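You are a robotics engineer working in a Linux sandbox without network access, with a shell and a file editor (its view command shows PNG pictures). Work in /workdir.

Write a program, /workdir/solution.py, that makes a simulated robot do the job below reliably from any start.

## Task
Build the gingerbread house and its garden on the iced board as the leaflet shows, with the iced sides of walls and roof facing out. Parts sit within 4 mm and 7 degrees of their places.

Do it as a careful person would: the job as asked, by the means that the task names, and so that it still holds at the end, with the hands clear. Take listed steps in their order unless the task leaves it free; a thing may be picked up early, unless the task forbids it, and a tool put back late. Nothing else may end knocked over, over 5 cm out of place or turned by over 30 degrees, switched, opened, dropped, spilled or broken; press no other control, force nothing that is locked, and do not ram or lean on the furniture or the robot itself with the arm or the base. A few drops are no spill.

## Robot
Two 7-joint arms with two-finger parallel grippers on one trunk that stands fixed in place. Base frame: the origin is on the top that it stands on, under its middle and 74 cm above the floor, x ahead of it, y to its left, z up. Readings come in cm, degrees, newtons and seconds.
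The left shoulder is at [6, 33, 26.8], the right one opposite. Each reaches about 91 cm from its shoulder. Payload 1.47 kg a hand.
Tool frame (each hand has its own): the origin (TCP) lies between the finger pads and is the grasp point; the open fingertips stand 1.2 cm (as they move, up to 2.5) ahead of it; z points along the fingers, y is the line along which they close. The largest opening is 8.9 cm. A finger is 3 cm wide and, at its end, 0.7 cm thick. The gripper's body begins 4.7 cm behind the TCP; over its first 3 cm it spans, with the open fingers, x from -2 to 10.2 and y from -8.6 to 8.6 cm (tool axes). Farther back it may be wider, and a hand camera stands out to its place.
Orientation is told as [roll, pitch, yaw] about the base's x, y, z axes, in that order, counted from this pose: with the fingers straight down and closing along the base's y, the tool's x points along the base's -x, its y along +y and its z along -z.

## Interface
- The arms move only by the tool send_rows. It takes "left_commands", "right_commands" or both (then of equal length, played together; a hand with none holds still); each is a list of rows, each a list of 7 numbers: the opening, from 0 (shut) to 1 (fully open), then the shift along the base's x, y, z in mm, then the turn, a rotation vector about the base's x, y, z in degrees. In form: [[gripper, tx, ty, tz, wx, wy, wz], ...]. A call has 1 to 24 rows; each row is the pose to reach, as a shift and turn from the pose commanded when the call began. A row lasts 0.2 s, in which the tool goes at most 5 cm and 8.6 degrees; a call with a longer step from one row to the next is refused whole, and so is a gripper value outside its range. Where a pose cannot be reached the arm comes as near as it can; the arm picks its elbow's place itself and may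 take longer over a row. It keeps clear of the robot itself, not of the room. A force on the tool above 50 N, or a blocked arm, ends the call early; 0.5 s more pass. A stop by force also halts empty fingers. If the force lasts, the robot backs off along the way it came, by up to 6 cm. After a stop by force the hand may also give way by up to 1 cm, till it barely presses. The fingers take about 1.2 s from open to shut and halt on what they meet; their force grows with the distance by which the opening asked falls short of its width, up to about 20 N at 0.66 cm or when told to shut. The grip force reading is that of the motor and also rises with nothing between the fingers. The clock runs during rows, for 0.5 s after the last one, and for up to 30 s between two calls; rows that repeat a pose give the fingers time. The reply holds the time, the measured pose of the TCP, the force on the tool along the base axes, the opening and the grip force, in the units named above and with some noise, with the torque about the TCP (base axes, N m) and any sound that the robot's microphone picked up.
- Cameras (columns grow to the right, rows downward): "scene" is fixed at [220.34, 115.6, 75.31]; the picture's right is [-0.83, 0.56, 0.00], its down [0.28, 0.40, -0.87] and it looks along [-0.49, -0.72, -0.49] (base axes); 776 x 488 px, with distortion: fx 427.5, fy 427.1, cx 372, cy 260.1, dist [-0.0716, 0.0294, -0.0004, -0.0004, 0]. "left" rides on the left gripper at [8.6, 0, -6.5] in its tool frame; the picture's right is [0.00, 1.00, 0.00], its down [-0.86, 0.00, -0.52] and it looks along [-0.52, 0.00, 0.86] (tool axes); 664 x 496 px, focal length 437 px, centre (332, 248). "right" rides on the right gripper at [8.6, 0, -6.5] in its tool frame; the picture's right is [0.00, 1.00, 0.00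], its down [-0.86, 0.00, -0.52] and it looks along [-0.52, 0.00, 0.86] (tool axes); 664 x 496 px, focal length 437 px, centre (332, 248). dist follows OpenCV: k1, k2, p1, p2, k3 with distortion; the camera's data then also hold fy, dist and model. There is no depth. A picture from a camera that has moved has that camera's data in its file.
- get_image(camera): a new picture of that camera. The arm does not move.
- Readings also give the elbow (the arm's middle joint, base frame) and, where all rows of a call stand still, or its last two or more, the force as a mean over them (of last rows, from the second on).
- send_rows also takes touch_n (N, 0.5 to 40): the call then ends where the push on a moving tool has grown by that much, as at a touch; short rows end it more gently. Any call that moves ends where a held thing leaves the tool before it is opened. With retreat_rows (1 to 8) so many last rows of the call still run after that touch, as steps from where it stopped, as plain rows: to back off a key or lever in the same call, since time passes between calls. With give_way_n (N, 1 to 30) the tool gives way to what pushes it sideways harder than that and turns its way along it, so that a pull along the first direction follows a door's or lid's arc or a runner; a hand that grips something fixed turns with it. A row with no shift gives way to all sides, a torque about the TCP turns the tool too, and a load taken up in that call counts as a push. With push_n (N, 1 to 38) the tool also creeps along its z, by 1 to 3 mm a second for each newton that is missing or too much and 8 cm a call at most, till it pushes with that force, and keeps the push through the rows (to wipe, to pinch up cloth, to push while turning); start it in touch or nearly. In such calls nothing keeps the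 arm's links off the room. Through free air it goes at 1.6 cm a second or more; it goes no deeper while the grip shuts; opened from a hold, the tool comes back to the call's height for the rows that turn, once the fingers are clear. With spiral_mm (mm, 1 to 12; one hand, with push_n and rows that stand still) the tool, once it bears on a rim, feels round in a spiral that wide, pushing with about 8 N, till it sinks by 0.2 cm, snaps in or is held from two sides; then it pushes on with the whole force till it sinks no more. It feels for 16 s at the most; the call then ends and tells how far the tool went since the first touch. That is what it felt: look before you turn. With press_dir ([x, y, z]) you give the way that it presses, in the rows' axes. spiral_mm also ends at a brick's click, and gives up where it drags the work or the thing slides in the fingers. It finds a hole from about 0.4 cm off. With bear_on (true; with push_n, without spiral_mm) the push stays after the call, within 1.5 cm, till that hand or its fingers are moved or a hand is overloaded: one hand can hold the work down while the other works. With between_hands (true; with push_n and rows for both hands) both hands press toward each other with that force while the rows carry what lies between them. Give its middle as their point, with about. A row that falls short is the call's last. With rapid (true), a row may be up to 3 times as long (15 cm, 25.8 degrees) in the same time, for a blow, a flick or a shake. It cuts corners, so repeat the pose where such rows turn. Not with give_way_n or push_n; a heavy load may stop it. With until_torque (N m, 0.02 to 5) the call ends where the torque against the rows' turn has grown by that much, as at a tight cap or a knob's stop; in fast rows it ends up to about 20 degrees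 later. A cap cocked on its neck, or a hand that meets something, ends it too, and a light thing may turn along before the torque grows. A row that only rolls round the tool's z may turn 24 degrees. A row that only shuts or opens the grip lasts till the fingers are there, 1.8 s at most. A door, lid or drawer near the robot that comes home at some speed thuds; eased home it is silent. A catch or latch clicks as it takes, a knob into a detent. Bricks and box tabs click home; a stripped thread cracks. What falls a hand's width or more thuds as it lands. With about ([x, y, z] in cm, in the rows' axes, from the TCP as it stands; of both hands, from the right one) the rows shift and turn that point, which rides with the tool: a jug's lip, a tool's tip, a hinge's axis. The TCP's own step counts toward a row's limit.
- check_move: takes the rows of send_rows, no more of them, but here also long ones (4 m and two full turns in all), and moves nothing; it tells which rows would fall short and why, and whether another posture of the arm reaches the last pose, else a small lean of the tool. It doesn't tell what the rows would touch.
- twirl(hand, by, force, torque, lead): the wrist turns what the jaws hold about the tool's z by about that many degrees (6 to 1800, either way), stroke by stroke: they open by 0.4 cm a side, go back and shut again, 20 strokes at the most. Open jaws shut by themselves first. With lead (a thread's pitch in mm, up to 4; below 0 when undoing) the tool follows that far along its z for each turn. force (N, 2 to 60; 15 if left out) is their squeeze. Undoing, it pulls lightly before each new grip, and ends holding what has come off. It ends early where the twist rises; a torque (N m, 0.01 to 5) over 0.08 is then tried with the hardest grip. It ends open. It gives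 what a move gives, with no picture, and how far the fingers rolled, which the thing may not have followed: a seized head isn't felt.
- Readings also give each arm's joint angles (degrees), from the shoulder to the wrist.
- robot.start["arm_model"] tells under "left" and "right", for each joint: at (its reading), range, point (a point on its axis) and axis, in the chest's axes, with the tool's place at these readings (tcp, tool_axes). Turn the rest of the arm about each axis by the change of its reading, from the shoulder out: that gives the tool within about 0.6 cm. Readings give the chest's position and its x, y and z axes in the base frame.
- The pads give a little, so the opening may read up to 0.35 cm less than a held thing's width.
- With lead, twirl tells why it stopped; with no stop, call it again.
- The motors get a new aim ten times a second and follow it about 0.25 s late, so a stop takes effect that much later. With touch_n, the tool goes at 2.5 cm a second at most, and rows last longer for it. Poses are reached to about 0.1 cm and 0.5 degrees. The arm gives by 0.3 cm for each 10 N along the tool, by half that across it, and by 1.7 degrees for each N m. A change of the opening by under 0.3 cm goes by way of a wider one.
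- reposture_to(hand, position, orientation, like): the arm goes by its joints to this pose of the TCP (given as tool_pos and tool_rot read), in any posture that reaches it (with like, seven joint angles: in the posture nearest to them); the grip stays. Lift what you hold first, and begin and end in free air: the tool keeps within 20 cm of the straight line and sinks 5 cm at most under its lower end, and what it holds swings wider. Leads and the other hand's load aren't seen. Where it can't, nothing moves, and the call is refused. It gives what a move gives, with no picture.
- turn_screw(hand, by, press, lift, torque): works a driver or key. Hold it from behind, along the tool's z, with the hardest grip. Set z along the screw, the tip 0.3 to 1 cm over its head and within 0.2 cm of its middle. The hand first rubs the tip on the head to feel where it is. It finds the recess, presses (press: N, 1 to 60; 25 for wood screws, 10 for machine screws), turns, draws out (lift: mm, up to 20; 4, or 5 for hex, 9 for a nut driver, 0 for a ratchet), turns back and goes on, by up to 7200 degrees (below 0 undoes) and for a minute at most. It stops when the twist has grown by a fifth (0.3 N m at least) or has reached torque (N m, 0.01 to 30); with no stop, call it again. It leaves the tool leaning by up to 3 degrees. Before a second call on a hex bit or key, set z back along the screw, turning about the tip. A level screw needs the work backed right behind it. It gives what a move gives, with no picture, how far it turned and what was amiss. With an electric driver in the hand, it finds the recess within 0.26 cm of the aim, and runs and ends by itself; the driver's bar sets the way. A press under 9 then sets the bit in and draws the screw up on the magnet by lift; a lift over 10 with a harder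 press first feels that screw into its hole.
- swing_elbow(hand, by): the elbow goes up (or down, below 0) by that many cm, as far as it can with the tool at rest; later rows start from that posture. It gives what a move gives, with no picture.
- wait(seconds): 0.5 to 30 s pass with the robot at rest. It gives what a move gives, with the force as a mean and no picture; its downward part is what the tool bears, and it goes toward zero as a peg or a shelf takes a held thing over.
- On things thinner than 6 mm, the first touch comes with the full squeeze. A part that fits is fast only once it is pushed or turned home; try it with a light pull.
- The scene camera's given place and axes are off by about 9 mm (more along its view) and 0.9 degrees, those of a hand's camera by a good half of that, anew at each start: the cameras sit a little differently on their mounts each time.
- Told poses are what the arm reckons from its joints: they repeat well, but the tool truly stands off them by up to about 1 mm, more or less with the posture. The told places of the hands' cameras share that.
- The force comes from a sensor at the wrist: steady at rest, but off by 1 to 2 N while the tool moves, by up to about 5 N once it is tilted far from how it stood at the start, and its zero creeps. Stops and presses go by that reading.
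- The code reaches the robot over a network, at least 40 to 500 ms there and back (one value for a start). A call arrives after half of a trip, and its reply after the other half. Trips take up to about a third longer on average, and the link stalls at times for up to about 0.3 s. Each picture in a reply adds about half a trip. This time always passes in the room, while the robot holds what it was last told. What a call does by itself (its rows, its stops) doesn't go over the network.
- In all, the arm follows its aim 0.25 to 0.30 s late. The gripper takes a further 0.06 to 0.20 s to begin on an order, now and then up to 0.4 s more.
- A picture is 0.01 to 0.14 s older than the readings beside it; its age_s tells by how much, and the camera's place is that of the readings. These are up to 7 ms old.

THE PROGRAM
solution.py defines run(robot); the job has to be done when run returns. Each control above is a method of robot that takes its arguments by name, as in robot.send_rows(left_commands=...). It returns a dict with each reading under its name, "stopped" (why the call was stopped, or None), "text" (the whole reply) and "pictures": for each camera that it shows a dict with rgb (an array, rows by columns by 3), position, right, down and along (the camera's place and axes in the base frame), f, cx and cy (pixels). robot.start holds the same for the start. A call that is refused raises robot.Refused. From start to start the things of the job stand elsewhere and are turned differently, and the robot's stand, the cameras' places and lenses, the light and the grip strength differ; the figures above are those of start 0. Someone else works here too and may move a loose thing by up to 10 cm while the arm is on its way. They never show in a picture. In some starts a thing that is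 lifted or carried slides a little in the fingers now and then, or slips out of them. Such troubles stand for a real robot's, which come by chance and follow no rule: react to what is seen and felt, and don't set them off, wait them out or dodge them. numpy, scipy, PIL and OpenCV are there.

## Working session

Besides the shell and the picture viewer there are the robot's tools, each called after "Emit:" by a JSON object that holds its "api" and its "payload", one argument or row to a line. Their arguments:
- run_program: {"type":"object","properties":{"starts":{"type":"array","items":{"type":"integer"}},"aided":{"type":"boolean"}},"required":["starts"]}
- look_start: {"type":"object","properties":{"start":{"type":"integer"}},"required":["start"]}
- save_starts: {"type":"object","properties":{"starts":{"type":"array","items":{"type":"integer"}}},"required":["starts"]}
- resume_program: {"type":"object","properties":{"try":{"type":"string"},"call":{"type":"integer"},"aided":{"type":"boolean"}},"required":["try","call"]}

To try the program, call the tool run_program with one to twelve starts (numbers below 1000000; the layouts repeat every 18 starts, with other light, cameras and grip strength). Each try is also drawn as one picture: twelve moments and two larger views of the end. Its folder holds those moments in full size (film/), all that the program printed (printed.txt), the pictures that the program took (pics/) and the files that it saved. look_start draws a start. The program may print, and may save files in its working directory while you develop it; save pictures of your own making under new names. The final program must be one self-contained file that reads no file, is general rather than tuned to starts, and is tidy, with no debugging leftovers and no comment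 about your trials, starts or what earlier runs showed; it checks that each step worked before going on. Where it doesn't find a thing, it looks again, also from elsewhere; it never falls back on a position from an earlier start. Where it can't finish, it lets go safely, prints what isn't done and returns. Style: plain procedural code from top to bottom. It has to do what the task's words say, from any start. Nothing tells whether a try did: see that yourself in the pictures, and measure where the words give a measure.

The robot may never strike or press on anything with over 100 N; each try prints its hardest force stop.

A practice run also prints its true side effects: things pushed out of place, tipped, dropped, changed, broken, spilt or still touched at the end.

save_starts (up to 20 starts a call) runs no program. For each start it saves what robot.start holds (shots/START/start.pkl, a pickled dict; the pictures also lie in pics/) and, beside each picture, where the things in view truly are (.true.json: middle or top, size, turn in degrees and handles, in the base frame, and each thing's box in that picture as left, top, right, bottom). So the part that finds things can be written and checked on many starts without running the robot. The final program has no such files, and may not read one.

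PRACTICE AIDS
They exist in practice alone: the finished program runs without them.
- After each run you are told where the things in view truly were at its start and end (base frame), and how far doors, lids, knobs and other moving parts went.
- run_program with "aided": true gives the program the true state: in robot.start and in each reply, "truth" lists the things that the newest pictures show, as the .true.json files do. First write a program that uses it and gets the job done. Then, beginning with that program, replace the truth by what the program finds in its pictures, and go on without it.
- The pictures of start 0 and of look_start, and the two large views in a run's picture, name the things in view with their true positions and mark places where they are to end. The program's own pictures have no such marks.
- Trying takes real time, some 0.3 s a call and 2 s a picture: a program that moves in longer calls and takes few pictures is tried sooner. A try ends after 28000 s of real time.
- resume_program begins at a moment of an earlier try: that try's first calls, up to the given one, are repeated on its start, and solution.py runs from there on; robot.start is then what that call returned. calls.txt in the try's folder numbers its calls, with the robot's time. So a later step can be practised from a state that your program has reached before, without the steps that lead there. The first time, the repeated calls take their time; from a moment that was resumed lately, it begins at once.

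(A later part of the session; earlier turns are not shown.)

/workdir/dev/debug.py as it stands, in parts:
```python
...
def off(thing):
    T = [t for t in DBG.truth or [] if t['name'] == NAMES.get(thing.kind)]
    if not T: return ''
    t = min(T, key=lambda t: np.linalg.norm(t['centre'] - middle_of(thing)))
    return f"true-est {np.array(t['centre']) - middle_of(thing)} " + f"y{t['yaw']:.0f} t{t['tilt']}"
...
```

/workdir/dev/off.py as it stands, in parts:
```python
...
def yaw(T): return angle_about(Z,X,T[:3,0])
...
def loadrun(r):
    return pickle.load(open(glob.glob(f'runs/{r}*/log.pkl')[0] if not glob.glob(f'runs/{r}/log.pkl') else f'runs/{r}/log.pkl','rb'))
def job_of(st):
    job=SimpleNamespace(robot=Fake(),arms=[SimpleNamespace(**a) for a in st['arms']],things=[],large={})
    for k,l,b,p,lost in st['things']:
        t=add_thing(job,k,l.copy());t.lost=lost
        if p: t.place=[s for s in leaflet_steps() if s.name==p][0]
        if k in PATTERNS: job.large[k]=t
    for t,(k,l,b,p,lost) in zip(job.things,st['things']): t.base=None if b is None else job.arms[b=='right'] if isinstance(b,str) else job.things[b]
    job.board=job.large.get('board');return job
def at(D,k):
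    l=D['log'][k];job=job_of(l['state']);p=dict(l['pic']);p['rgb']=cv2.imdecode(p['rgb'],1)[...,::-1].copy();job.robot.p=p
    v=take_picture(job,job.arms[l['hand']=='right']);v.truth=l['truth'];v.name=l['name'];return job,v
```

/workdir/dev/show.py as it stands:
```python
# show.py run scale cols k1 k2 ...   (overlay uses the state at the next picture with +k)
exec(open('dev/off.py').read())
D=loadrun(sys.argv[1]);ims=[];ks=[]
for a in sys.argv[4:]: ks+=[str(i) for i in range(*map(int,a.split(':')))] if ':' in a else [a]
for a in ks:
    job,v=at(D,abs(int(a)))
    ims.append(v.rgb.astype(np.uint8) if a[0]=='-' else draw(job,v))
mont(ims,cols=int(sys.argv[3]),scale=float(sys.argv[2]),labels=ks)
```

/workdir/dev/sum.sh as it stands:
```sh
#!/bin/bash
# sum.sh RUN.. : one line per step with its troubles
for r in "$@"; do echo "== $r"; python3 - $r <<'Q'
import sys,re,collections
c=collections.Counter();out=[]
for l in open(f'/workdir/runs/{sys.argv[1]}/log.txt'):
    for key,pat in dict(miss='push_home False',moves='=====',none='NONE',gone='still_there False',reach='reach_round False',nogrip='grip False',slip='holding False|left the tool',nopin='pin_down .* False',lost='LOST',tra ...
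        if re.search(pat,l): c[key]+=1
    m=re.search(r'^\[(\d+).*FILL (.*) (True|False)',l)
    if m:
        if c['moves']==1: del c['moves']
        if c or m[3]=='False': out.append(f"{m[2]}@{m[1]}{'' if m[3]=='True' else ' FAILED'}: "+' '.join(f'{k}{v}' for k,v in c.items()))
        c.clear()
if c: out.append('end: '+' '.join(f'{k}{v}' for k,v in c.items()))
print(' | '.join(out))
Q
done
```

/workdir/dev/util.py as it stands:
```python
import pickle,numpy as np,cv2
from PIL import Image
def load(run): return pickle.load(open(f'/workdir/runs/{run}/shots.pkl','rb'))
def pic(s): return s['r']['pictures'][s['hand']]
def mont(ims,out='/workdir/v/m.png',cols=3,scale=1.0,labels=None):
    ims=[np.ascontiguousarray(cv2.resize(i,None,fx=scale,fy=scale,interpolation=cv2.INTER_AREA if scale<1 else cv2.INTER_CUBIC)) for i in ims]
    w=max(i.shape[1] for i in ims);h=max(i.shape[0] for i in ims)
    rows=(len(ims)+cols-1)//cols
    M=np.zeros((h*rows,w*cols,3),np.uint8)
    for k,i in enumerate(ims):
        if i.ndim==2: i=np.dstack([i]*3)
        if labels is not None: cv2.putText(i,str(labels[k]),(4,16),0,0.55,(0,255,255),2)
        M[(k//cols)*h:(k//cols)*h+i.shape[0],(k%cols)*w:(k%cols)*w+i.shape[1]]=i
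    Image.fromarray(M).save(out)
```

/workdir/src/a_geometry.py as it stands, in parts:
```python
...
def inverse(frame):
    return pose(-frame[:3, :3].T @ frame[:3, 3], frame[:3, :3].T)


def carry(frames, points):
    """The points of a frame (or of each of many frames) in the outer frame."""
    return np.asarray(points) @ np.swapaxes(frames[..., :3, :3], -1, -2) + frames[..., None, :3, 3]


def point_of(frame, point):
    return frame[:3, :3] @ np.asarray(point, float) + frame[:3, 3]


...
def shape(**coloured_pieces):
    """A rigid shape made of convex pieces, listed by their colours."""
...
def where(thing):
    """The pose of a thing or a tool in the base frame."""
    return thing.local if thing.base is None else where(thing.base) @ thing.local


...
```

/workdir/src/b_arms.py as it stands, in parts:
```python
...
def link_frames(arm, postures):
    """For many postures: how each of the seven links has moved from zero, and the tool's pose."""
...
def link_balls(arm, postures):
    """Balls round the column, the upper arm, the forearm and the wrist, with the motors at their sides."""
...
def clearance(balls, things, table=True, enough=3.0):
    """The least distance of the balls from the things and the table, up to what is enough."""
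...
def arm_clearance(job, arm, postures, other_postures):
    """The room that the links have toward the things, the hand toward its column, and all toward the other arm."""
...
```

```bash
cd /workdir && grep -n leant runs/032_start27/log.txt | cut -c1-330 | head -14; dev/sum.sh 032_start27 032_start23 032_start44 032_start31 032_start18; cat dev/legs.py
```

```text
307:[610 881s/1854 p117]     stop reposture_to right [59.98, -0.18, 17.39] [-1.5, -0.2, -0.3] 1.15 0.00 None ['the right upper arm leant on something, up to 15 N']
311:[613 883s/1860 p119]     stop send_rows left [48.11, 9.84, 7.85] [0.2, -0.1, 0.1] 0.61 1.90 None ['the right upper arm leant on something, up to 12 N']
312:[614 884s/1863 p119]     stop send_rows left [48.03, 9.94, 7.35] [0.1, -0.1, 0.0] 0.61 2.40 None ['the right upper arm leant on something, up to 10 N']
313:[615 885s/1864 p119]     stop send_rows left [48.08, 9.92, 7.01] [0.2, 0.0, 0.1] 0.61 2.50 None ['the right upper arm leant on something, up to 10 N']
314:[616 886s/1867 p119]     stop send_rows left [48.08, 9.83, 7.05] [0.2, -0.2, -0.4] 0.61 2.30 None ['the right upper arm leant on something, up to 10 N']
315:[617 887s/1868 p119]     stop send_rows left [48.07, 9.92, 7.07] [0.0, 0.0, -0.2] 0.61 2.30 None ['the right upper arm leant on something, up to 10 N']
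317:[618 891s/1879 p119]     stop send_rows left [48.05, 9.91, 5.73] [0.1, 0.2, 0.0] 0.61 1.50 stopped in row 17 (left hand): touch ['the right upper arm leant on something, up to 11 N']
322:[621 893s/1886 p121]     stop send_rows left [48.05, 9.9, 5.73] [0.0, 0.0, 0.1] 1.98 0.10 None ['the right upper arm leant on something, up to 11 N']
323:[622 896s/1889 p121]     stop send_rows left [48.06, 9.96, 8.26] [0.3, 0.0, 0.1] 1.98 0.00 None ['the right upper arm leant on something, up to 11 N']
324:[623 897s/1891 p121]     stop send_rows left [48.0, 10.06, 13.28] [0.1, 0.2, 0.0] 1.98 0.10 None ['the right upper arm leant on something, up to 11 N']
325:[626 900s/1898 p123]     stop reposture_to right [49.05, -25.77, 43.71] [-1.5, -0.2, 0.0] 1.15 0.10 None ['the right upper arm leant on something, up to 11 N']
== 032_start27
left wall@155: off1 | chimney@407: off2 nopin1 | left tree foot@580: miss13 | right tree foot@627: leant11 | left candy cane@802: moves3 gone1 reach1 | right candy cane@954: moves4 refused9 travel1 unput1 off1 miss1 | gumdrop 1@999: miss1 | gumdrop 4@1146: moves3 unput1
== 032_start23
gable with the window@123: off1 miss1 | right wall@200: recentre1 LATCH1 | door@295: miss1 | chimney@419: nopin1 | right tree foot@528: miss3 | left tree tip@591: recentre1 | left candy cane@748: moves3 refused3 | right candy cane@819: moves2
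== 032_start44
gable with the window@127: nopin2 | left wall@195: miss2 | right roof@417: miss1 | left tree foot@544: miss2 | left tree tip@673: recentre1 | left candy cane@878: moves4 gone1 reach1 nopin1 refused4 | right candy cane@998: moves4 refused5 travel1 unput1 | gumdrop 1@1042: miss1 | gumdrop 2@1091: miss1
== 032_start31
left wall@164: off1 miss2 | gable with the doorway@259: miss1 | door@415: miss11 | left candy cane@787: moves2 | right candy cane@849: moves2 | gumdrop 2@938: miss3 | gumdrop 3@1082: moves4 slip6 unput2 travel1 nopin1
== 032_start18
gable with the window@144: moves2 | left wall@230: miss5 | right wall@289: miss2 | door@390: miss2 | chimney@515: off3 | right tree foot@605: miss1 | left candy cane@779: moves2 | right candy cane@846: moves2 | gumdrop 2@933: moves2 nogrip1 | gumdrop 3@976: miss1
exec(open('dev/off.py').read())
pole=SimpleNamespace(shape=shape(dark=[box((-4,2),(-2.5,2.5),(10,100)),box((-13, 4.3), (-5, 5), (0, 10))]),base=None,local=np.eye(4))
allr=[]
for f in sorted(glob.glob(f'runs/{sys.argv[1]}*/log.pkl')):
    D=pickle.load(open(f,'rb'));j=job_of(D['end'])
    for L in D['legs']:
        h=L['hand']=='right';arm,other=j.arms[h],j.arms[1-h];q0,q=L['q'][h],np.array(L['like']);Q=np.linspace(q0,q,12)
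        coarse=hand_balls(FULL_GAP)[::25]+(0,0,0,1)
        col,up,fo,wr=link_balls(arm,Q);hand=carry_balls(link_frames(arm,Q)[-1],coarse)
        O=np.vstack(link_balls(other,[L['q'][1-h]])+[carry_balls(link_frames(other,[L['q'][1-h]])[-1],coarse)])
        own=min(ball_gap(carry_balls(link_frames(arm,[x])[-1],coarse),np.r_[link_balls(arm,[x])[1],link_balls(arm,[x])[2][:4]]) for x in Q[::2])
        feat=np.array([ball_gap(np.r_[hand,wr],col),clearance(np.r_[hand,wr,fo,up],[pole],table=False,enough=20),ball_gap(np.r_[hand,wr,fo,up],O),own])
        if L['end'] is None: tag='REF'
        else:
            e=np.array(L['end']);ex=L['t1']-L['t0']-np.abs(e-q0).max()/50;el=np.linalg.norm(np.diff(carry(link_frames(arm,[q,e])[2],arm.points[3:4])[:,0],axis=0))
            tag=f'slow{ex:.1f}'*int(ex>2.9)+f' off{np.abs(e-q).max():.0f} el{el:.0f}'*int(np.abs(e-q).max()>35 or el>5)+' stopped'*bool(L['stopped'])
        allr.append((tag,feat))
        if tag: print(f[5:16],L['n'],L['hand'][0],tag,feat.round(),q0.round(),q.round(),tool_at(arm,q0)[:3,3].round(),tool_at(arm,q)[:3,3].round())
F=np.array([f for t,f in allr if not t]);print(len(F),np.percentile(F,[0,1,5],axis=0))
```

```bash
cd /workdir && cat src/c_vision.py; cat dev/off.py
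```

```text
# ---------------------------------------------------------------- pictures

@lru_cache(maxsize=None)
def hand_shape(gap):
    return shape(dark=finger_pieces(gap) + HAND_BODY[:2])


def take_picture(job, arm):
    picture = job.robot.get_image(camera=arm.hand)["pictures"][arm.hand]
    told = told_camera(picture)
    hands = [SimpleNamespace(shape=hand_shape(round(one.gap, 1)), base=None, local=where(one)) for one in job.arms]
    view = SimpleNamespace(arm=arm, told=told, eye=told @ arm.mount_error, hands=hands,
                           rgb=np.asarray(picture["rgb"], np.uint8), focal=picture["f"],
                           centre=np.array([picture["cx"], picture["cy"]]) - 0.5)
    note_background(job, view)
    return view


def note_background(job, view):
    """Marks where a view shows known things, and where these are white or wooden."""
    view.covered, view.maps = silhouettes(view, job.things, 4), {}
    view.whites = silhouettes(view, [thing for thing in job.things if thing.kind in ("board", "leaflet")], 2)
    view.woods = silhouettes(view, [thing for thing in job.things if thing.kind in PACKED])


def project(view, points, eye=None):
    """The pixels at which points of the base frame show."""
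    eye = view.eye if eye is None else eye
    seen = (points - eye[:3, 3]) @ eye[:3, :3]
    return seen[..., :2] / np.maximum(seen[..., 2:], 0.5) * view.focal + view.centre


def on_plane(view, pixel, height):
    ray = view.eye[:3, :3] @ np.r_[(pixel - view.centre) / view.focal, 1]
    return view.eye[:3, 3] + ray * (height - view.eye[2, 3]) / min(ray[2], -0.05)


def sample(image, pixels):
    """The values of an image at a grid of pixels; zero outside."""
    return cv2.remap(image, np.asarray(pixels, np.float32), None, cv2.INTER_LINEAR)


def in_picture(view, pixels, margin=0):
    return ((pixels >= margin) & (pixels <= np.array(view.rgb.shape[1::-1]) - 1 - margin)).all(-1)


def blur(image, sigma):
    return cv2.GaussianBlur(image, (0, 0), sigma)


def morph(image, operation, size, outline=cv2.MORPH_RECT):
    return cv2.morphologyEx(image, operation, cv2.getStructuringElement(outline, (int(size) | 1,) * 2))


def bridged(image, length):
    """A map from 0 to 1 with the straight gaps up to a length filled."""
    image, half, results = morph(np.uint8(255 * image), cv2.MORPH_DILATE, 3), int(length / 2), []
    for end in np.round(ring(half, count=24)[:12, :2]).astype(int):
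        line = cv2.line(np.zeros((2 * half + 1,) * 2, np.uint8), (half + end).tolist(), (half - end).tolist(), 1)
        results.append(cv2.morphologyEx(image, cv2.MORPH_CLOSE, line | line[::-1, ::-1]))
    return np.max(results, 0) / 255


def ramp(values, zero, one):
    return np.clip((values - zero) / (one - zero), 0, 1)


def silhouettes(view, things, widened=0):
    """A mask of the pixels that the things cover."""
    mask = np.zeros(view.rgb.shape[:2], np.uint8)
    for thing in things:
        for piece in thing.shape.pieces:
            corners = carry(where(thing), piece.corners)
            if ((corners - view.eye[:3, 3]) @ view.eye[:3, 2]).min() > 1:
                cv2.fillConvexPoly(mask, cv2.convexHull(project(view, corners).round().astype(np.int32)), 1)
    return morph(mask, cv2.MORPH_DILATE, 2 * widened) > 0


def hidden(eye, points, things, margin=0.0):
    """Which points can't be seen from the eye because one of the things is in the way."""
    result = np.zeros(len(points), bool)
    for thing in things:
        to_thing = inverse(where(thing))
        starts, end = carry(to_thing, points), point_of(to_thing, eye[:3, 3])
        for piece in thing.shape.pieces:
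            outside = starts @ piece.planes[:, :3].T + piece.planes[:, 3] - margin
            rate = (end - starts) @ piece.planes[:, :3].T + 1e-9
            enters = np.where(rate < 0, -outside / rate, 0).max(1)
            leaves = np.where(rate > 0, -outside / rate, 1).min(1)
            result |= np.maximum(enters, 0.005) < leaves
    return result


def table_light(light, bare, size):
    """How light the bare table is round each pixel."""
    level = np.median(light[bare]) if bare.mean() > 0.01 else 5.1
    bare, window = np.float32(bare & (light > level - 0.25)), (int(size), int(size))
    return level + cv2.blur(np.minimum(light - level, 0.2) * bare, window) / (cv2.blur(bare, window) + 0.05)


def colour_map(view, colour):
    """For each pixel, from 0 to 1, how much it looks like one of the kit's colours."""
    if not view.maps:
        red, green, blue = np.moveaxis(np.log(blur(np.float32(view.rgb), 0.8) + 8), 2, 0)
        light = (red + green + blue) / 3
        grey = (np.abs(red - green) < 0.15) & (np.abs(green - blue) < 0.15) & (light > 4.6)
        cast = [np.median(tint[grey]) if grey.mean() > 0.03 else 0 for tint in (red - green, green - blue)]
        reddish, yellowish = red - green - cast[0], green - blue - cast[1]
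        plain, lit = ramp(np.hypot(reddish, yellowish), 0.35, 0.15), ramp(np.maximum(red, green), 3.4, 3.8)
        per_cm = view.focal * -min(view.eye[2, 2], -0.5) / max(view.eye[2, 3] - 2, 12)
        bright = ramp(light - table_light(light, grey & ~view.covered, 9 * per_cm), 0.08, 0.22) * plain
        bright[view.whites] *= 0.3
        doubtful = plain * np.where(view.whites | view.woods, 0.85, 0.4)
        stripes = ramp(reddish - 2 * np.abs(yellowish), 0.04, 0.16) * ramp(red, 4.6, 5.0)
        redder, yellower = (tint - morph(tint, cv2.MORPH_OPEN, 7) for tint in (reddish, yellowish))
        spiral = ramp(redder - 1.5 * yellower, 0.03, 0.09) * ramp(red, 4.4, 4.7) * (yellowish < 0.25)
        paper = morph(blue, cv2.MORPH_CLOSE, 5 * per_cm)
        hole = ramp(paper - blue, 0.3, 1.1)
        baked = ramp(reddish + 0.15 * (red - 5), 0.35, 0.47) * ramp(yellowish - 0.4 * reddish, 0.0, 0.15)
        maps = dict(
            brown=baked * ramp(reddish, 0.95, 0.75), orange=baked * ramp(red, 4.5, 4.8),
            white=np.maximum(bright, doubtful * ramp(light, 4.5, 4.8)),
            wood=ramp(np.abs(reddish) + np.abs(yellowish), 0.2, 0.55) * lit,
            green=ramp(-reddish, 0.05, 0.35) * lit,
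            red=ramp(reddish - 0.5 * np.abs(yellowish), 0.2, 0.4) * ramp(yellowish, -0.3, -0.1) * ramp(red, 3.9, 4.3),
            purple=ramp(-yellowish, 0.0, 0.4) * ramp(reddish, 0.1, 0.3) * lit,
            stripes=stripes, hole=hole, ink=hole * ramp(paper, 4.7, 5.1),
            candy=np.max([bright, morph(stripes, cv2.MORPH_CLOSE, 0.5 * per_cm),
                          bridged(spiral, 2.2 * per_cm) * np.maximum(doubtful, spiral)], 0))
        view.maps = {name: np.uint8(255 * image + 0.5) for name, image in maps.items()}
    return np.float32(view.maps[colour]) / 255


# ---------------------------------------------------------------- fitting shapes to pictures

def edges_near(view, points, normals, inside, reach):
    """Looks along each normal for the place where the map `inside` falls off.

    Gives a mask of the points for which there is one, and the pixels of the edges.
    """
    steps = np.arange(-reach - 3, reach + 3.01, 0.5)
    start, rows = project(view, points), np.arange(len(points))
    lines = start[:, None] + normals[:, None] * steps[:, None]
    values = cv2.blur(sample(inside, lines), (3, 1))
    fall = values[:, :-12] + values[:, 3:-9] - values[:, 9:-3] - values[:, 12:]
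    rough = np.argmax(fall * (1 - 0.5 * (steps[6:-6] / reach) ** 2), axis=1)
    shades = cv2.GaussianBlur(sample(np.float32(view.rgb), lines), (9, 1), 1.5)
    change = np.linalg.norm(np.gradient(shades, axis=1), axis=2)
    peak = rough + 2 + np.argmax(change[rows[:, None], rough[:, None] + np.arange(2, 11)], axis=1)
    before, at, after = (change[rows, peak + k] for k in (-1, 0, 1))
    fine = steps[peak] + np.clip(0.25 * (after - before) / np.maximum(2 * at - before - after, 1e-3), -0.5, 0.5)
    found = (fall[rows, rough] > 0.6) & in_picture(view, lines).all(1)
    return found, start + normals * fine[:, None]


def outline(view, form, frame, spacing):
    """Points of a shape on its outline in a view, with outward normals in the picture and colours."""
    points, normals, colours = [np.zeros((0, 3))], [np.zeros((0, 2))], []
    for piece in form.pieces:
        pixels = project(view, carry(frame, piece.corners))
        order = cv2.convexHull(pixels.astype(np.float32), returnPoints=False)[:, 0]
        order = np.r_[order, order[0]]
        sides = np.diff(pixels[order], axis=0)
        way = np.r_[0, np.cumsum(np.linalg.norm(sides, axis=1))]
        marks = np.arange(1, way[-1], max(spacing, way[-1] / 250))
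        points.append(np.transpose([np.interp(marks, way, column) for column in piece.corners[order].T]))
        normals.append(unit(sides[np.searchsorted(way, marks) - 1][:, ::-1] * (1, -1)))
        colours += [piece.colour] * len(marks)
    points, normals = np.vstack(points), np.vstack(normals)
    beside = carry(frame, points) + 0.1 * normals @ view.eye[:3, :2].T
    beyond = beside + 20 * unit(beside - view.eye[:3, 3])
    colours, free = np.array(colours), ~hidden(view.eye, beside, [SimpleNamespace(shape=form, base=None, local=frame)])
    for colour in set(colours):
        alike = SimpleNamespace(pieces=[piece for piece in form.pieces if piece.colour == colour])
        free &= (colours != colour) | ~hidden(view.eye, beyond, [SimpleNamespace(shape=alike, base=None, local=frame)])
    return points[free], normals[free], colours[free]


def rims(holes, slots=()):
    """Points on the rims of holes and slots, with their outward directions."""
    points, outward = [], []
    for x, y, diameter in holes:
        points += list(ring(diameter / 2, DECK, 16) + (x, y, 0))
        outward += list(ring(1, count=16))
    for (x, y, *size), (across, along), side in product(slots, ((X, Y), (Y, X)), (-1, 1)):
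        half = np.r_[size, 0] / 2
        for way in np.linspace(0.22 - half @ along, half @ along - 0.22, int(3 + 2 * half @ along)):
            points.append((x, y, DECK) + side * across * half + way * along)
            outward.append(side * across)
    return np.array(points), np.array(outward)


RIMS = {"board": (*rims(HOLES, SLOTS), "ink"), "garden rack": (*rims(CANE_HOLES["garden rack"]), "hole")}


def edges_of(view, thing, spacing):
    """The outline of a thing and the rims cut in it. The board's iced outline is too uneven to count."""
    frame = where(thing)
    edges = [] if thing.kind == "board" else [outline(view, thing.shape, frame, spacing)]
    if thing.kind in RIMS:
        points, outward, colour = RIMS[thing.kind]
        along = project(view, carry(frame, points + 0.01 * np.cross(outward, Z))) - project(view, carry(frame, points))
        edges.append((points, unit(along[:, ::-1] * (1, -1)), np.full(len(points), colour)))
    return map(np.concatenate, zip(*edges))


def lookalikes(job, thing):
    """The things against which a baked part has no outline, among them the insides of the board's slots."""
    baked = [one for one in job.things if one.shape.pieces[0].colour in ("brown", "orange")]
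    if all(one is not thing for one in baked):
        return []
    return [one for one in baked if one is not thing] + [SimpleNamespace(shape=CUTS, base=job.board, local=np.eye(4))]


def edge_marks(job, view, thing, reach):
    """The edges of a thing that a view shows near where its record has them.

    A close view counts as if it were taken from farther away, as the camera's place is not exact.
    """
    zoom = 1 if thing.kind in DECKS else np.clip(24 / np.linalg.norm(middle_of(thing) - view.eye[:3, 3]), 1, 2.5)
    points, normals, colours = edges_of(view, thing, 3.5 * zoom)
    placed, reach = carry(where(thing), points), round(reach * zoom)
    visible = in_picture(view, project(view, placed), reach + 3)
    column, row = (project(view, placed) + 3 * normals)[visible].round().astype(int).T
    white_on_white = (colours[visible] == "white") & view.whites[row, column]
    visible[visible] = ~(white_on_white | silhouettes(view, lookalikes(job, thing), 3)[row, column])
    visible[visible] = ~hidden(view.eye, placed[visible], things_but(job, thing), 0.12)
    visible[visible] = ~hidden(view.eye, placed[visible], view.hands, 0.12)
    found, pixels = np.zeros(len(points), bool), np.zeros((len(points), 2))
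    for colour in set(colours[visible]):
        these = visible & (colours == colour)
        found[these], pixels[these] = edges_near(view, placed[these], normals[these], colour_map(view, colour), reach)
    return SimpleNamespace(view=view, points=placed[found], pixels=pixels[found], normals=normals[found] / zoom,
                           sought=visible.sum())


def misses(marks, motion=np.eye(4), eye=None):
    """By how many pixels the model's edges, after a motion, lie outside the ones that were seen."""
    return ((project(marks.view, carry(motion, marks.points), eye) - marks.pixels) * marks.normals).sum(1)


def agreement(job, views, things, within=1.8):
    """How many of the edge points in sight lie where the records have them, out of how many, and their share."""
    seen = [edge_marks(job, view, thing, within + 1.2) for view in views for thing in things]
    count = sum((1 / (1 + (misses(marks) / within) ** 4)).sum() for marks in seen)
    sought = sum(marks.sought for marks in seen)
    return SimpleNamespace(count=count, sought=sought, share=count / max(sought, 15))


def fit(job, views, thing, leeway, reaches=(8, 5, 3), riders=(), axes=np.eye(3), pivot=None):
    """Moves the record of a thing onto its edges in the views, and tells how well they agree.

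    The leeway is how far it may be off along and about the given axes. Riders move with it.
    Each view may show it a little fatter or thinner than it is.
    """
    start, pivot = where(thing), thing.shape.middle if pivot is None else pivot

    def moved(x):
        change = x[:6] * leeway
        return nudged(start, np.r_[axes @ change[:3], axes @ change[3:]], pivot)

    def residuals(x, seen, undo):
        motion = moved(x) @ undo
        return np.concatenate([misses(marks, motion) + 0.4 * x[6 + k] for k, marks in seen])

    x = np.zeros(6 + len(views))
    for reach in reaches:
        seen = [(k, edge_marks(job, view, one, reach)) for k, view in enumerate(views) for one in (thing, *riders)]
        x = solve(residuals, x, reach / 4, seen, inverse(where(thing)))
        note_pose(thing, moved(x), thing.base)
    return agreement(job, views, (thing, *riders))


def solve(residuals, x, scale, *arguments):
    """Least squares that discounts outliers and holds each unknown to about one unit."""
    for _ in range(6):
        now = residuals(x, *arguments)
        slopes = np.transpose([(residuals(x + 1e-3 * step, *arguments) - now) / 1e-3 for step in np.eye(len(x))])
        weighted = slopes.T / (scale ** 2 + now ** 2)
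        x = x - np.linalg.solve(weighted @ slopes + np.eye(len(x)), weighted @ now + x)
    return x


def evidence(job, views, part):
    """For each view and colour of a part: from -1 to 1, how much each pixel speaks for the part being there."""
    maps = []
    for view in views:
        others = [thing for thing in things_but(job, part) if thing.kind not in DECKS]
        free = ~silhouettes(view, others + lookalikes(job, part) + view.hands, 3)
        for colour in sorted(set(part.shape.facets.colours)):
            filled = morph(colour_map(view, colour), cv2.MORPH_CLOSE, 5)
            maps.append((view, colour, np.float32((2 * filled - 1) * free)))
    return maps


def likeness(maps, form, frames):
    """For many poses of a shape: how much of its colours the views show where it would be."""
    facet, scores = form.facets, 0.0
    for view, colour, image in maps:
        these = facet.colours == colour
        points = carry(frames, facet.points[these])
        normals = facet.normals[these] @ np.swapaxes(frames[:, :3, :3], 1, 2)
        facing = np.maximum((unit(view.eye[:3, 3] - points) * normals).sum(2), 0)
        scores += (sample(image, project(view, points)) * facing).sum(1)
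    return 4 * scores / len(facet.points) / len(maps) * len(set(facet.colours))


def search(maps, form, guesses, leeway, axes=np.eye(3), keep=4):
    """The likeliest poses of a shape, best first, by refining the best guesses in ever smaller steps."""
    guesses, random, found = np.array(guesses), np.random.default_rng(0), []
    scores = np.concatenate([likeness(maps, form, some) for some in np.array_split(guesses, len(guesses) // 300 + 1)])
    for _ in range(min(keep, len(guesses))):
        best = guesses[np.argmax(scores)]
        scores[(guesses[:, :3, :3] * best[:3, :3]).sum((1, 2)) > 2.6] -= 1
        for scale in 0.8 ** np.arange(12):
            changes = random.normal(size=(50, 6)) * leeway * scale
            changes[0] = 0
            changes = np.c_[changes[:, :3] @ axes.T, changes[:, 3:] @ axes.T]
            tried = likeness(maps, form, nudged(best, changes, form.middle))
            best = nudged(best, changes[np.argsort(-tried)[:4]].mean(0), form.middle)
        found.append((likeness(maps, form, best[None])[0], best))
    return sorted(found, key=lambda entry: -entry[0])


def calibrate(job, arm, views):
    """Finds how a hand's camera really sits, from views of the board with the wrist turned."""
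    start_board, start_error = where(job.board), arm.mount_error

    def unpack(x):
        return (nudged(start_board, x[:6] * (1, 1, 0.01, 0.02, 0.02, 3)),
                start_error @ nudged(np.eye(4), x[6:12] * (0.5, 0.5, 0.5, 1, 1, 1)))

    def residuals(x, seen, undo):
        board, error = unpack(x)
        return np.concatenate([misses(marks, board @ back, marks.view.told @ error) + 0.3 * x[12]
                               for marks, back in zip(seen, undo)])

    seen, undo = [], []
    for view in views:
        job.board.local = locate([view], board_pattern(), start_board)[1]
        if fit(job, [view], job.board, (1, 1, 0.5, 1, 1, 3), (6, 4, 3)).share > 0.5:
            seen.append(edge_marks(job, view, job.board, 3))
            undo.append(inverse(job.board.local))
    job.board.local = start_board
    if len(seen) < 3:
        return False
    x = np.zeros(13)
    for scale in (10, 1):
        x = solve(residuals, x, scale, seen, undo)
    job.board.local, arm.mount_error = unpack(x)
    return np.median(np.abs(residuals(x, seen, undo))) < 0.7


# ---------------------------------------------------------------- finding the large things

PLAN_CORNER, PLAN_SIZE, PLAN_SCALE = np.array([-20, -100]), (120, 200), 2.5


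def plan_view(views, colour, height):
    """A colour's map as seen from straight above at a height: rows along x, columns along y."""
    cells = np.indices((np.array(PLAN_SIZE) * PLAN_SCALE).astype(int)).transpose(1, 2, 0) / PLAN_SCALE + PLAN_CORNER
    points = np.dstack([cells, np.full(cells.shape[:2], height)])
    total, weight = 0.0, 1e-3
    for view in views:
        pixels, free = project(view, points), np.float32(~silhouettes(view, view.hands, 25))
        total = total + sample(blur(colour_map(view, colour), 1.5) * free, pixels)
        weight = weight + sample(free, pixels)
    return total / weight


def locate(views, pattern, near=None):
    """The score and the pose on the table at which a pattern matches the views best.

    A pattern is a list of layers: a colour, a height, spots that have the colour, spots that don't.
    """
    plans = [blur(plan_view(views, colour, height), 0.8) for colour, height, _, _ in pattern]
    radius = int(max(np.linalg.norm(np.r_[have, lack], axis=1).max() for _, _, have, lack in pattern) * PLAN_SCALE) + 2
    yaws = np.arange(0, 360, 4) if near is None else angle_about(Z, X, near[:3, 0]) + np.arange(-4, 5, 2)
    best = (-np.inf, None)
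    for yaw in yaws:
        score = 0.0
        for plan, (_, _, have, lack) in zip(plans, pattern):
            kernel = np.zeros((2 * radius + 1,) * 2, np.float32)
            for spots, sign in ((have, 1), (lack, -1)):
                cells = np.round(spots @ spin(Z, yaw)[:2, :2].T * PLAN_SCALE).astype(int) + radius
                np.add.at(kernel, tuple(cells.T), sign / len(spots) / len(pattern))
            score = score + cv2.filter2D(plan, -1, kernel, borderType=cv2.BORDER_CONSTANT)
        if score.max() > best[0]:
            cell = np.array(np.unravel_index(score.argmax(), score.shape))
            best = (score.max(), shift(*(cell / PLAN_SCALE + PLAN_CORNER)) @ turn(Z, yaw))
    return best


def patch(x, y, width, depth, spacing=0.4):
    return np.array(list(product(np.linspace(x - width / 2, x + width / 2, int(width / spacing) + 2),
                                 np.linspace(y - depth / 2, y + depth / 2, int(depth / spacing) + 2))))


def surround(x, y, width, depth, by):
    spots = patch(0, 0, width + 2 * by, depth + 2 * by)
    return spots[(np.abs(spots) > (width / 2, depth / 2)).any(1)] + (x, y)


def board_pattern():
    cuts = SLOTS + [(x, y, 0.85 * diameter, 0.85 * diameter) for x, y, diameter in HOLES]
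    return [("ink", DECK, np.vstack([patch(x, y, w - 0.3, d - 0.3) for x, y, w, d in cuts]),
             np.vstack([surround(x, y, w + 1, d + 1, 1.2) for x, y, w, d in cuts]))]


def rack_pattern(kind):
    width, depth, _ = SHAPES[kind].high - SHAPES[kind].low
    packed = [(SHAPES[part], x, y) for part, x, y, _ in PACKED[kind]]
    layers = [("wood", DECK, surround(0, 0, width - 6, depth - 6, 2.7), surround(0, 0, width + 1, depth + 1, 1.5))]
    for colour in sorted({form.pieces[0].colour for form, _, _ in packed} & {"brown", "green", "purple"}):
        cuts = [(x, y, form.high[0], form.high[1]) for form, x, y in packed if form.pieces[0].colour == colour]
        layers.append((colour, 3.2, np.vstack([patch(*cut) for cut in cuts]), patch(0, 0, width, depth, 1.0)))
    return layers


def leaflet_pattern():
    """The title and the rows of drawings, by their height on the sheet, their middles and their width."""
    rows = [(4.5, (-16.2, -2.5, 11.9), 2.5), (13.5, (-16, 0, 8.2, 16.2), 2.0), (22, (-7.3, 0.3, 8, 16), 2.0),
            (28.4, (-14, -6, 2, 7), 6.0)]
    layers = []
    for height, middles, width in rows:
        _, y, z = point_of(LEAFLET_SHEET, (0, 0, height))
        blanks = (14, 17, 19) if height > 27 else (-10, 5.5, 18.5) if height < 9 else (-20.3, -12, -4, 4, 12)
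        layers.append(("ink", z, np.vstack([patch(x, y, width, 0.5) for x in middles]),
                       np.vstack([patch(x, y, 0.8, 1.0) for x in blanks])))
    return layers


PATTERNS = {"leaflet": (leaflet_pattern(), 0.3), "board": (board_pattern(), 0.2),
            "house rack": (rack_pattern("house rack"), 0.45), "garden rack": (rack_pattern("garden rack"), 0.5)}
import sys,time; sys.path.insert(0,'dev')
from util import *
import glob
for f in sorted(glob.glob('src/*.py')): exec(open(f).read())
np.set_printoptions(precision=2,suppress=True,linewidth=170)
class Fake:
    def get_image(self,camera): return dict(pictures={camera:self.p})
def mkjob(d):
    job=SimpleNamespace(robot=Fake(),arms=[load_arm(d,h) for h in('left','right')],things=[]);note_readings(job,d);return job
def mkview(job,l):
    p=dict(l['pic']);p['rgb']=cv2.imdecode(p['rgb'],1);job.robot.p=p
    arm=job.arms[l['hand']=='right'];arm.gap=l['gap'];arm.local=l['tool'];arm.posture=l['q']
    v=take_picture(job,arm);v.name=l['name'];return v
def yaw(T): return angle_about(Z,X,T[:3,0])
def draw(job,v,things=None,sc=1,crop=None):
    im=cv2.resize(v.rgb.astype(np.uint8),None,fx=sc,fy=sc,interpolation=cv2.INTER_CUBIC)
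    for t in things or job.things:
        if t.kind in('trunk','clutter','room'):continue
        P=carry(where(t),next(edges_of(v,t,3.5)))
        P=P[~hidden(v.eye,P,things_but(job,t)+v.hands)]
        for q in (project(v,P)+.5)*sc-.5:
            if abs(q).max()<5000: cv2.circle(im,tuple(np.round(q).astype(int).tolist()),1 if sc>1 else 0,(0,0,255),-1)
    if crop:
        q=((project(v,point_of(where(things[0]),things[0].shape.middle)))*sc).astype(int);q=np.clip(q,crop,np.array(im.shape[1::-1])-crop)
        im=im[q[1]-crop:q[1]+crop,q[0]-crop:q[0]+crop]
    return im
def loadrun(r):
    return pickle.load(open(glob.glob(f'runs/{r}*/log.pkl')[0] if not glob.glob(f'runs/{r}/log.pkl') else f'runs/{r}/log.pkl','rb'))
def job_of(st):
    job=SimpleNamespace(robot=Fake(),arms=[SimpleNamespace(**a) for a in st['arms']],things=[],large={})
    for k,l,b,p,lost in st['things']:
        t=add_thing(job,k,l.copy());t.lost=lost
        if p: t.place=[s for s in leaflet_steps() if s.name==p][0]
        if k in PATTERNS: job.large[k]=t
    for t,(k,l,b,p,lost) in zip(job.things,st['things']): t.base=None if b is None else job.arms[b=='right'] if isinstance(b,str) else job.things[b]
    job.board=job.large.get('board');return job
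def at(D,k):
    l=D['log'][k];job=job_of(l['state']);p=dict(l['pic']);p['rgb']=cv2.imdecode(p['rgb'],1)[...,::-1].copy();job.robot.p=p
    v=take_picture(job,job.arms[l['hand']=='right']);v.truth=l['truth'];v.name=l['name'];return job,v
```

```bash
cd /workdir && grep -c leant runs/0[23]*/log.txt | grep -v ':0'; sed -n 300,310p runs/032_start27/log.txt | cut -c1-260; cat > dev/t30.py <<'E'
exec(open('dev/off.py').read())
D=loadrun('032_start27')
for L in D['legs']:
    if 600<L['n']<630: print(L['n'],L['hand'],np.round(L['like']),np.round(L['end']),L['q'][0].round(),L['q'][1].round())
job,v=at(D,118)
for a in job.arms: print(a.hand,a.posture,a.swing,a.points[0],[np.round(carry(link_frames(a,[a.posture])[2],a.points[3:4])[0,0])])
for t in job.things[:8]: print(t.kind,where(t)[:3,3],yaw(where(t)))
a=job.arms[1]
print(arm_clearance(job,a,[a.posture],[job.arms[0].posture]))
print(a.limits)
E
python3 dev/t30.py; ls runs/032_start27 runs/032_start27/film; sed -n 606,612p runs/032_start27/calls.txt | cut -c1-400
```

```text
runs/032_start27/log.txt:11
[580 837s/1781 p116] FILL left tree foot True
[580 837s/1781 p116] next_move ===== right tree foot right tree foot left w 0.60 0.00 0.00 0.79 gap 2.00 2.00 hover 2.20
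[583 841s/1787 p117]   fit fit_deck garden rack [117] 348/369 [-0.01 -0.01  0.02  0.04  0.    0.08] 
[583 841s/1787 p117]   agree still_there tree foot [117] 164/165
[592 852s/1801 p117] line_up [2.63]
[606 869s/1825 p117]   grip True calls 20 0.61 0.59 1.80 | 0 0 0 0 0 2
[607 871s/1830 p117] take True 2.20 true-est [-0.06  0.03  0.03] y93 t1
[610 881s/1854 p117]     stop reposture_to right [59.98, -0.18, 17.39] [-1.5, -0.2, -0.3] 1.15 0.00 None ['the right upper arm leant on something, up to 15 N']
[612 881s/1857 p119]   fit fit_deck board [119] 51/51 [-0.01  0.    0.02  0.   -0.   -0.04] true-est [-0.26  0.05 -0.02] y91 t0
[612 881s/1857 p119]   fit fit_deck board [118] 119/121 [ 0.02  0.06  0.05  0.07 -0.03 -0.03] true-est [-0.28 -0.02 -0.07] y91 t0
[612 881s/1857 p119]   hold [119, 118] 29/38 31/40 [-0.07  0.05 -0.64] true-est [-0.05  0.07  0.1 ] y90 t1
608 left [ 25.  11.   4. 124.  -1.  44. -60.] [ 24.  11.   5. 124.  -1.  44. -60.] [  5.  -6.   1. 143.   0.  42. -81.] [ 37. -53. -40. 117. -32. 106.  90.]
609 right [ 27.   0. -16.  84.  -4. 100.  75.] [ 29.   0. -19.  84.  -4. 100.  75.] [ 24.  11.   5. 124.  -1.  44. -60.] [ 37. -53. -40. 117. -32. 106.  90.]
610 right [16. 53.  8. 51. 23. 93. 60.] [17. 53.  8. 51. 24. 94. 60.] [ 24.  11.   5. 124.  -1.  44. -60.] [ 29.   0. -19.  84.  -4. 100.  75.]
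626 right [ 29.  -2. -16.  84.  -5. 101.  77.] [ 24.  -2. -11.  84.  -5. 101.  77.] [ 23.   8.   6. 124.  -0.  47. -60.] [17. 53.  8. 51. 24. 93. 60.]
627 right [ 42. -56. -40. 116. -35. 109.  94.] [ 37. -53. -40. 117. -32. 106.  91.] [ 23.   8.   6. 124.  -0.  47. -60.] [ 24.  -2. -11.  84.  -5. 101.  77.]
628 left [  9. -14.   7. 153.   2.  40. 106.] [  6. -14.   9. 153.   3.  40. 106.] [ 23.   8.   6. 124.  -0.  48. -60.] [ 37. -53. -40. 117. -32. 106.  91.]
left [ 23.6  11.3   5.2 124.5  -1.2  44.1 -59.9] -165 [ 6.02 33.   26.8 ] [array([16., 28., 55.])]
right [16.7 52.9  7.5 50.7 23.6 93.5 59.7] 10 [  6.  -33.   26.8] [array([ 31., -25.,  40.])]
trunk [0. 0. 0.] 0.0
leaflet [27.6 -2.   0. ] 88.0
room [27.6 -2.   0. ] 88.0
board [43.78  0.35 -0.  ] 90.59256183406228
house rack [ 45.27 -35.23   0.02] 99.04140520445897
garden rack [46.98 31.98 -0.01] 92.67585886406872
back gable [36.03  0.27  0.6 ] -89.40743816593772
front gable [44.33  0.36  0.6 ] 90.59256183406228
1.7602750153781344
[[-175.  175.]
 [-116.  118.]
 [-175.  175.]
 [  -3.  181.]
 [-175.  175.]
 [ -95.  178.]
 [-175.  175.]]
runs/032_start27:
calls.txt
film
film.png
log.pkl
log.txt
pics
printed.txt
solution.py

runs/032_start27/film:
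00_0s.png
01_62s.png
02_121s.png
03_172s.png
04_272s.png
05_418s.png
06_642s.png
07_834s.png
08_1032s.png
09_1206s.png
10_1488s.png
11_1786s.png
606 869.2 s wait
607 871.1 s send_rows
608 872.6 s reposture_to
609 879.0 s reposture_to
610 880.9 s reposture_to
611 881.1 s get_image
612 881.3 s get_image
```

```bash
cd /workdir && python3 dev/show.py 032_start27 1 2 118 119; python3 -c "
from PIL import Image
im=Image.open('runs/032_start27/film/07_834s.png');print(im.size)"
```

```text
(640, 400)
```

View /workdir/runs/032_start27/film/07_834s.png

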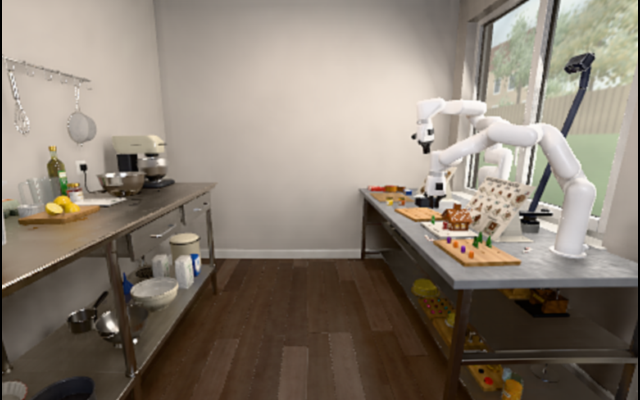

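```bash
cd /workdir && cat > dev/t31.py <<'E'
exec(open('dev/off.py').read())
rows=[]
for f in sorted(glob.glob('runs/0[23]*/log.pkl')):
    D=pickle.load(open(f,'rb'))
    if not D.get('legs'): continue
    j=job_of(D['end']);lf=j.large['leaflet'];P=carry(where(lf),lf.shape.skin);P=P[P[:,2]>20]
    for L in D['legs']:
        if L['end'] is None: continue
        h=L['hand']=='right';arm=j.arms[h];q=np.array(L['end'])
        up=link_balls(arm,[q])[1]
        c=[clearance(b[None],[lf],table=False,enough=9) for b in up] if clearance(up,[lf],table=False,enough=9)<3.6 else None
        if c:
            k=int(np.argmin(c));p=P[np.argmin(np.linalg.norm(P-up[k,:3],axis=1))]
            loc=point_of(inverse(link_frames(arm,[q])[1][0]),p)-arm.points[0]
            rows.append((min(c),f[5:16],L['n'],L['hand'],k,q.round(),loc.round(1)))
for r in sorted(rows,key=lambda r:r[0])[:45]: print(f'{r[0]:.1f}',*r[1:])
print(len(rows))
E
python3 dev/t31.py; python3 - <<'E'
import json,glob
for f in glob.glob('/workdir/shots/9/pics/*scene*.true.json'):
    d=json.load(open(f));d=d['things'] if isinstance(d,dict) else d
    for t in d:
        if 'leaf' in t['name']: print(t)
E
```

```text
1.6 032_start19 516 right 5 [20. 53.  3. 51. 27. 93. 60.] [5.9 7.  8.4]
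1.6 032_start31 1064 right 3 [ 25.  31. -38.  94.  43.  89.  36.] [6.5 4.3 4.4]
1.6 032_start31 679 right 3 [ 52.  39.  12.  82.  -8.  60. -23.] [6.6 1.3 4.9]
1.6 032_start18 312 left 3 [ 22.  33. -23.  70.  35. 106.  41.] [ 6.2 -5.3  4.5]
1.7 032_start22 281 left 3 [ 18.  43.  -3.  54.  30. 102.  58.] [ 5.8 -6.6  5.8]
1.7 032_start22 848 left 4 [42. 43.  1. 77. -1. 60. 44.] [ 7.2 -2.7  7.2]
1.7 032_start31 441 right 1 [ 20.  29.   8.  88.  23.  92. -68.] [5.6 5.5 2.7]
1.7 032_start31 865 right 1 [ 18.  28. -22.  93.  30.  90.  28.] [5.5 5.7 2.5]
1.7 032_start31 652 right 1 [ 22.  29. -14.  80.  22. 103.  27.] [5.8 5.3 2.8]
1.7 032_start31 440 right 1 [ 20.  28.   8.  85.  23.  96. -66.] [5.7 5.5 2.5]
1.7 032_start31 801 right 2 [ 42.  34.   6.  92.  38.  39. 100.] [6.7 2.8 4. ]
1.8 032_start27 610 right 5 [17. 53.  8. 51. 24. 94. 60.] [4.9 7.9 7.1]
1.8 032_start39 394 right 2 [ 46.  40.  10.  79.  -7.  62. -34.] [6.7 0.1 5.2]
1.8 032_start31 488 right 1 [25. 26. -7. 72. 15. 89. 58.] [6.2 4.9 2.6]
1.8 032_start18 781 left 3 [  23.   31.  -41.  118.  -16.   25. -102.] [ 6.4 -5.2  4.3]
1.9 032_start31 608 right 1 [ 23.  24. -31. 101.  46.  76.  54.] [6.1 5.2 2.2]
1.9 032_start22 492 left 3 [ 17.  40.  -0.  84.  59.  70. -16.] [ 5.9 -6.7  5.5]
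1.9 032_start31 696 right 1 [ 38.  28.   7.  90.  -5.  64. -47.] [6.9 3.3 3.2]
1.9 032_start31 1030 right 1 [ 26.  24.   2. 104.  42.  51.  80.] [6.3 4.9 2.3]
1.9 032_start31 736 right 1 [ 23.  22.  40. 122. -50.  -4. -68.] [6.1 5.2 2.1]
2.0 032_start44 128 right 3 [  13.   46.  -17.   69.   14.   67. -129.] [6.5 5.2 6.5]
2.0 032_start31 697 right 1 [ 26.  20.  -2. 105.   1.  55. -72.] [6.5 4.8 1.9]
2.1 032_start18 60 left 2 [-18.  32.  -9.  87.   2.  57.  34.] [ 1.3 -8.6  0.3]
2.1 032_start39 698 right 3 [16. 30.  6. 72. 18. 90. 60.] [6.6 4.3 3.3]
2.1 032_start18 58 left 2 [-19.  31.  -7.  86.  11.  63. -90.] [ 1.2 -8.6  0.3]
2.1 032_start39 490 right 2 [ 50.  37.  11.  85.  -8.  58. -28.] [ 7.  -0.5  4.8]
2.1 032_start31 516 right 1 [ 20.  16. -16.  93.  34.  89.  58.] [6.1 5.5 1.3]
2.2 032_start18 978 left 2 [ 52.  35. -75. 120.  41.  57. 166.] [ 7.2 -1.7  4.5]
2.2 032_start22 886 left 4 [39. 38.  2. 85. -2. 57. 72.] [ 7.6 -3.3  6.4]
2.2 032_start31 188 right 1 [ 36.  17.  -0. 102.  -0.  61. 120.] [7.3 3.5 1.8]
2.2 032_start18 858 left 1 [ 32.  26.   2. 105.  -1.  49.  46.] [ 6.8 -4.6  2.9]
2.2 032_start18 74 left 1 [ 23.  24. -29. 114. -19.  73. -40.] [ 6.2 -5.6  2.3]
2.3 032_start18 537 left 1 [ 35.  27.   4. 102.  -2.  52. -38.] [ 7.  -4.1  3.1]
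2.3 032_start31 1125 right 1 [ 32.  14.   6.  89.   1.  71. -22.] [7.1 4.  1.4]
2.3 032_start18 631 left 1 [34. 26.  4. 96. -2. 58. 50.] [ 6.9 -4.3  2.9]
2.3 032_start31 996 right 1 [33. 14. -1. 73.  1. 84. -8.] [7.1 4.  1.3]
2.3 032_start31 83 right 1 [ 38.  16.   4. 108.  -2.  56.  37.] [7.5 3.2 1.7]
2.3 032_start27 388 right 3 [ 18.  46.   4.  44.  21. 115.  46.] [5.9 7.7 6.6]
2.3 032_start23 797 right 3 [26. 40.  3. 69. 23. 94. 46.] [6.9 6.2 6.3]
2.3 032_start18 915 left 1 [ 27.  22.   4. 111.  -2.  47.  74.] [ 6.6 -5.1  2.2]
2.3 032_start18 435 left 1 [ 50.  30.  12.  91.  -7.  59. -30.] [ 7.5 -2.   3.9]
2.4 032_start31 994 right 1 [ 26.   9. -34.  80.  12.  86. -48.] [6.7 4.8 0.7]
2.4 032_start31 165 right 1 [ 24.   8. -20. 127.   4.  46. 105.] [6.6 5.1 0.5]
2.4 032_start39 636 right 1 [ 10.  24. -12.  94.  25.  91.  32.] [6.4 5.  2.4]
2.4 032_start39 7 right 1 [18. 23. 24. 68. -9. 90. 40.] [7.  4.  2.6]
333
```

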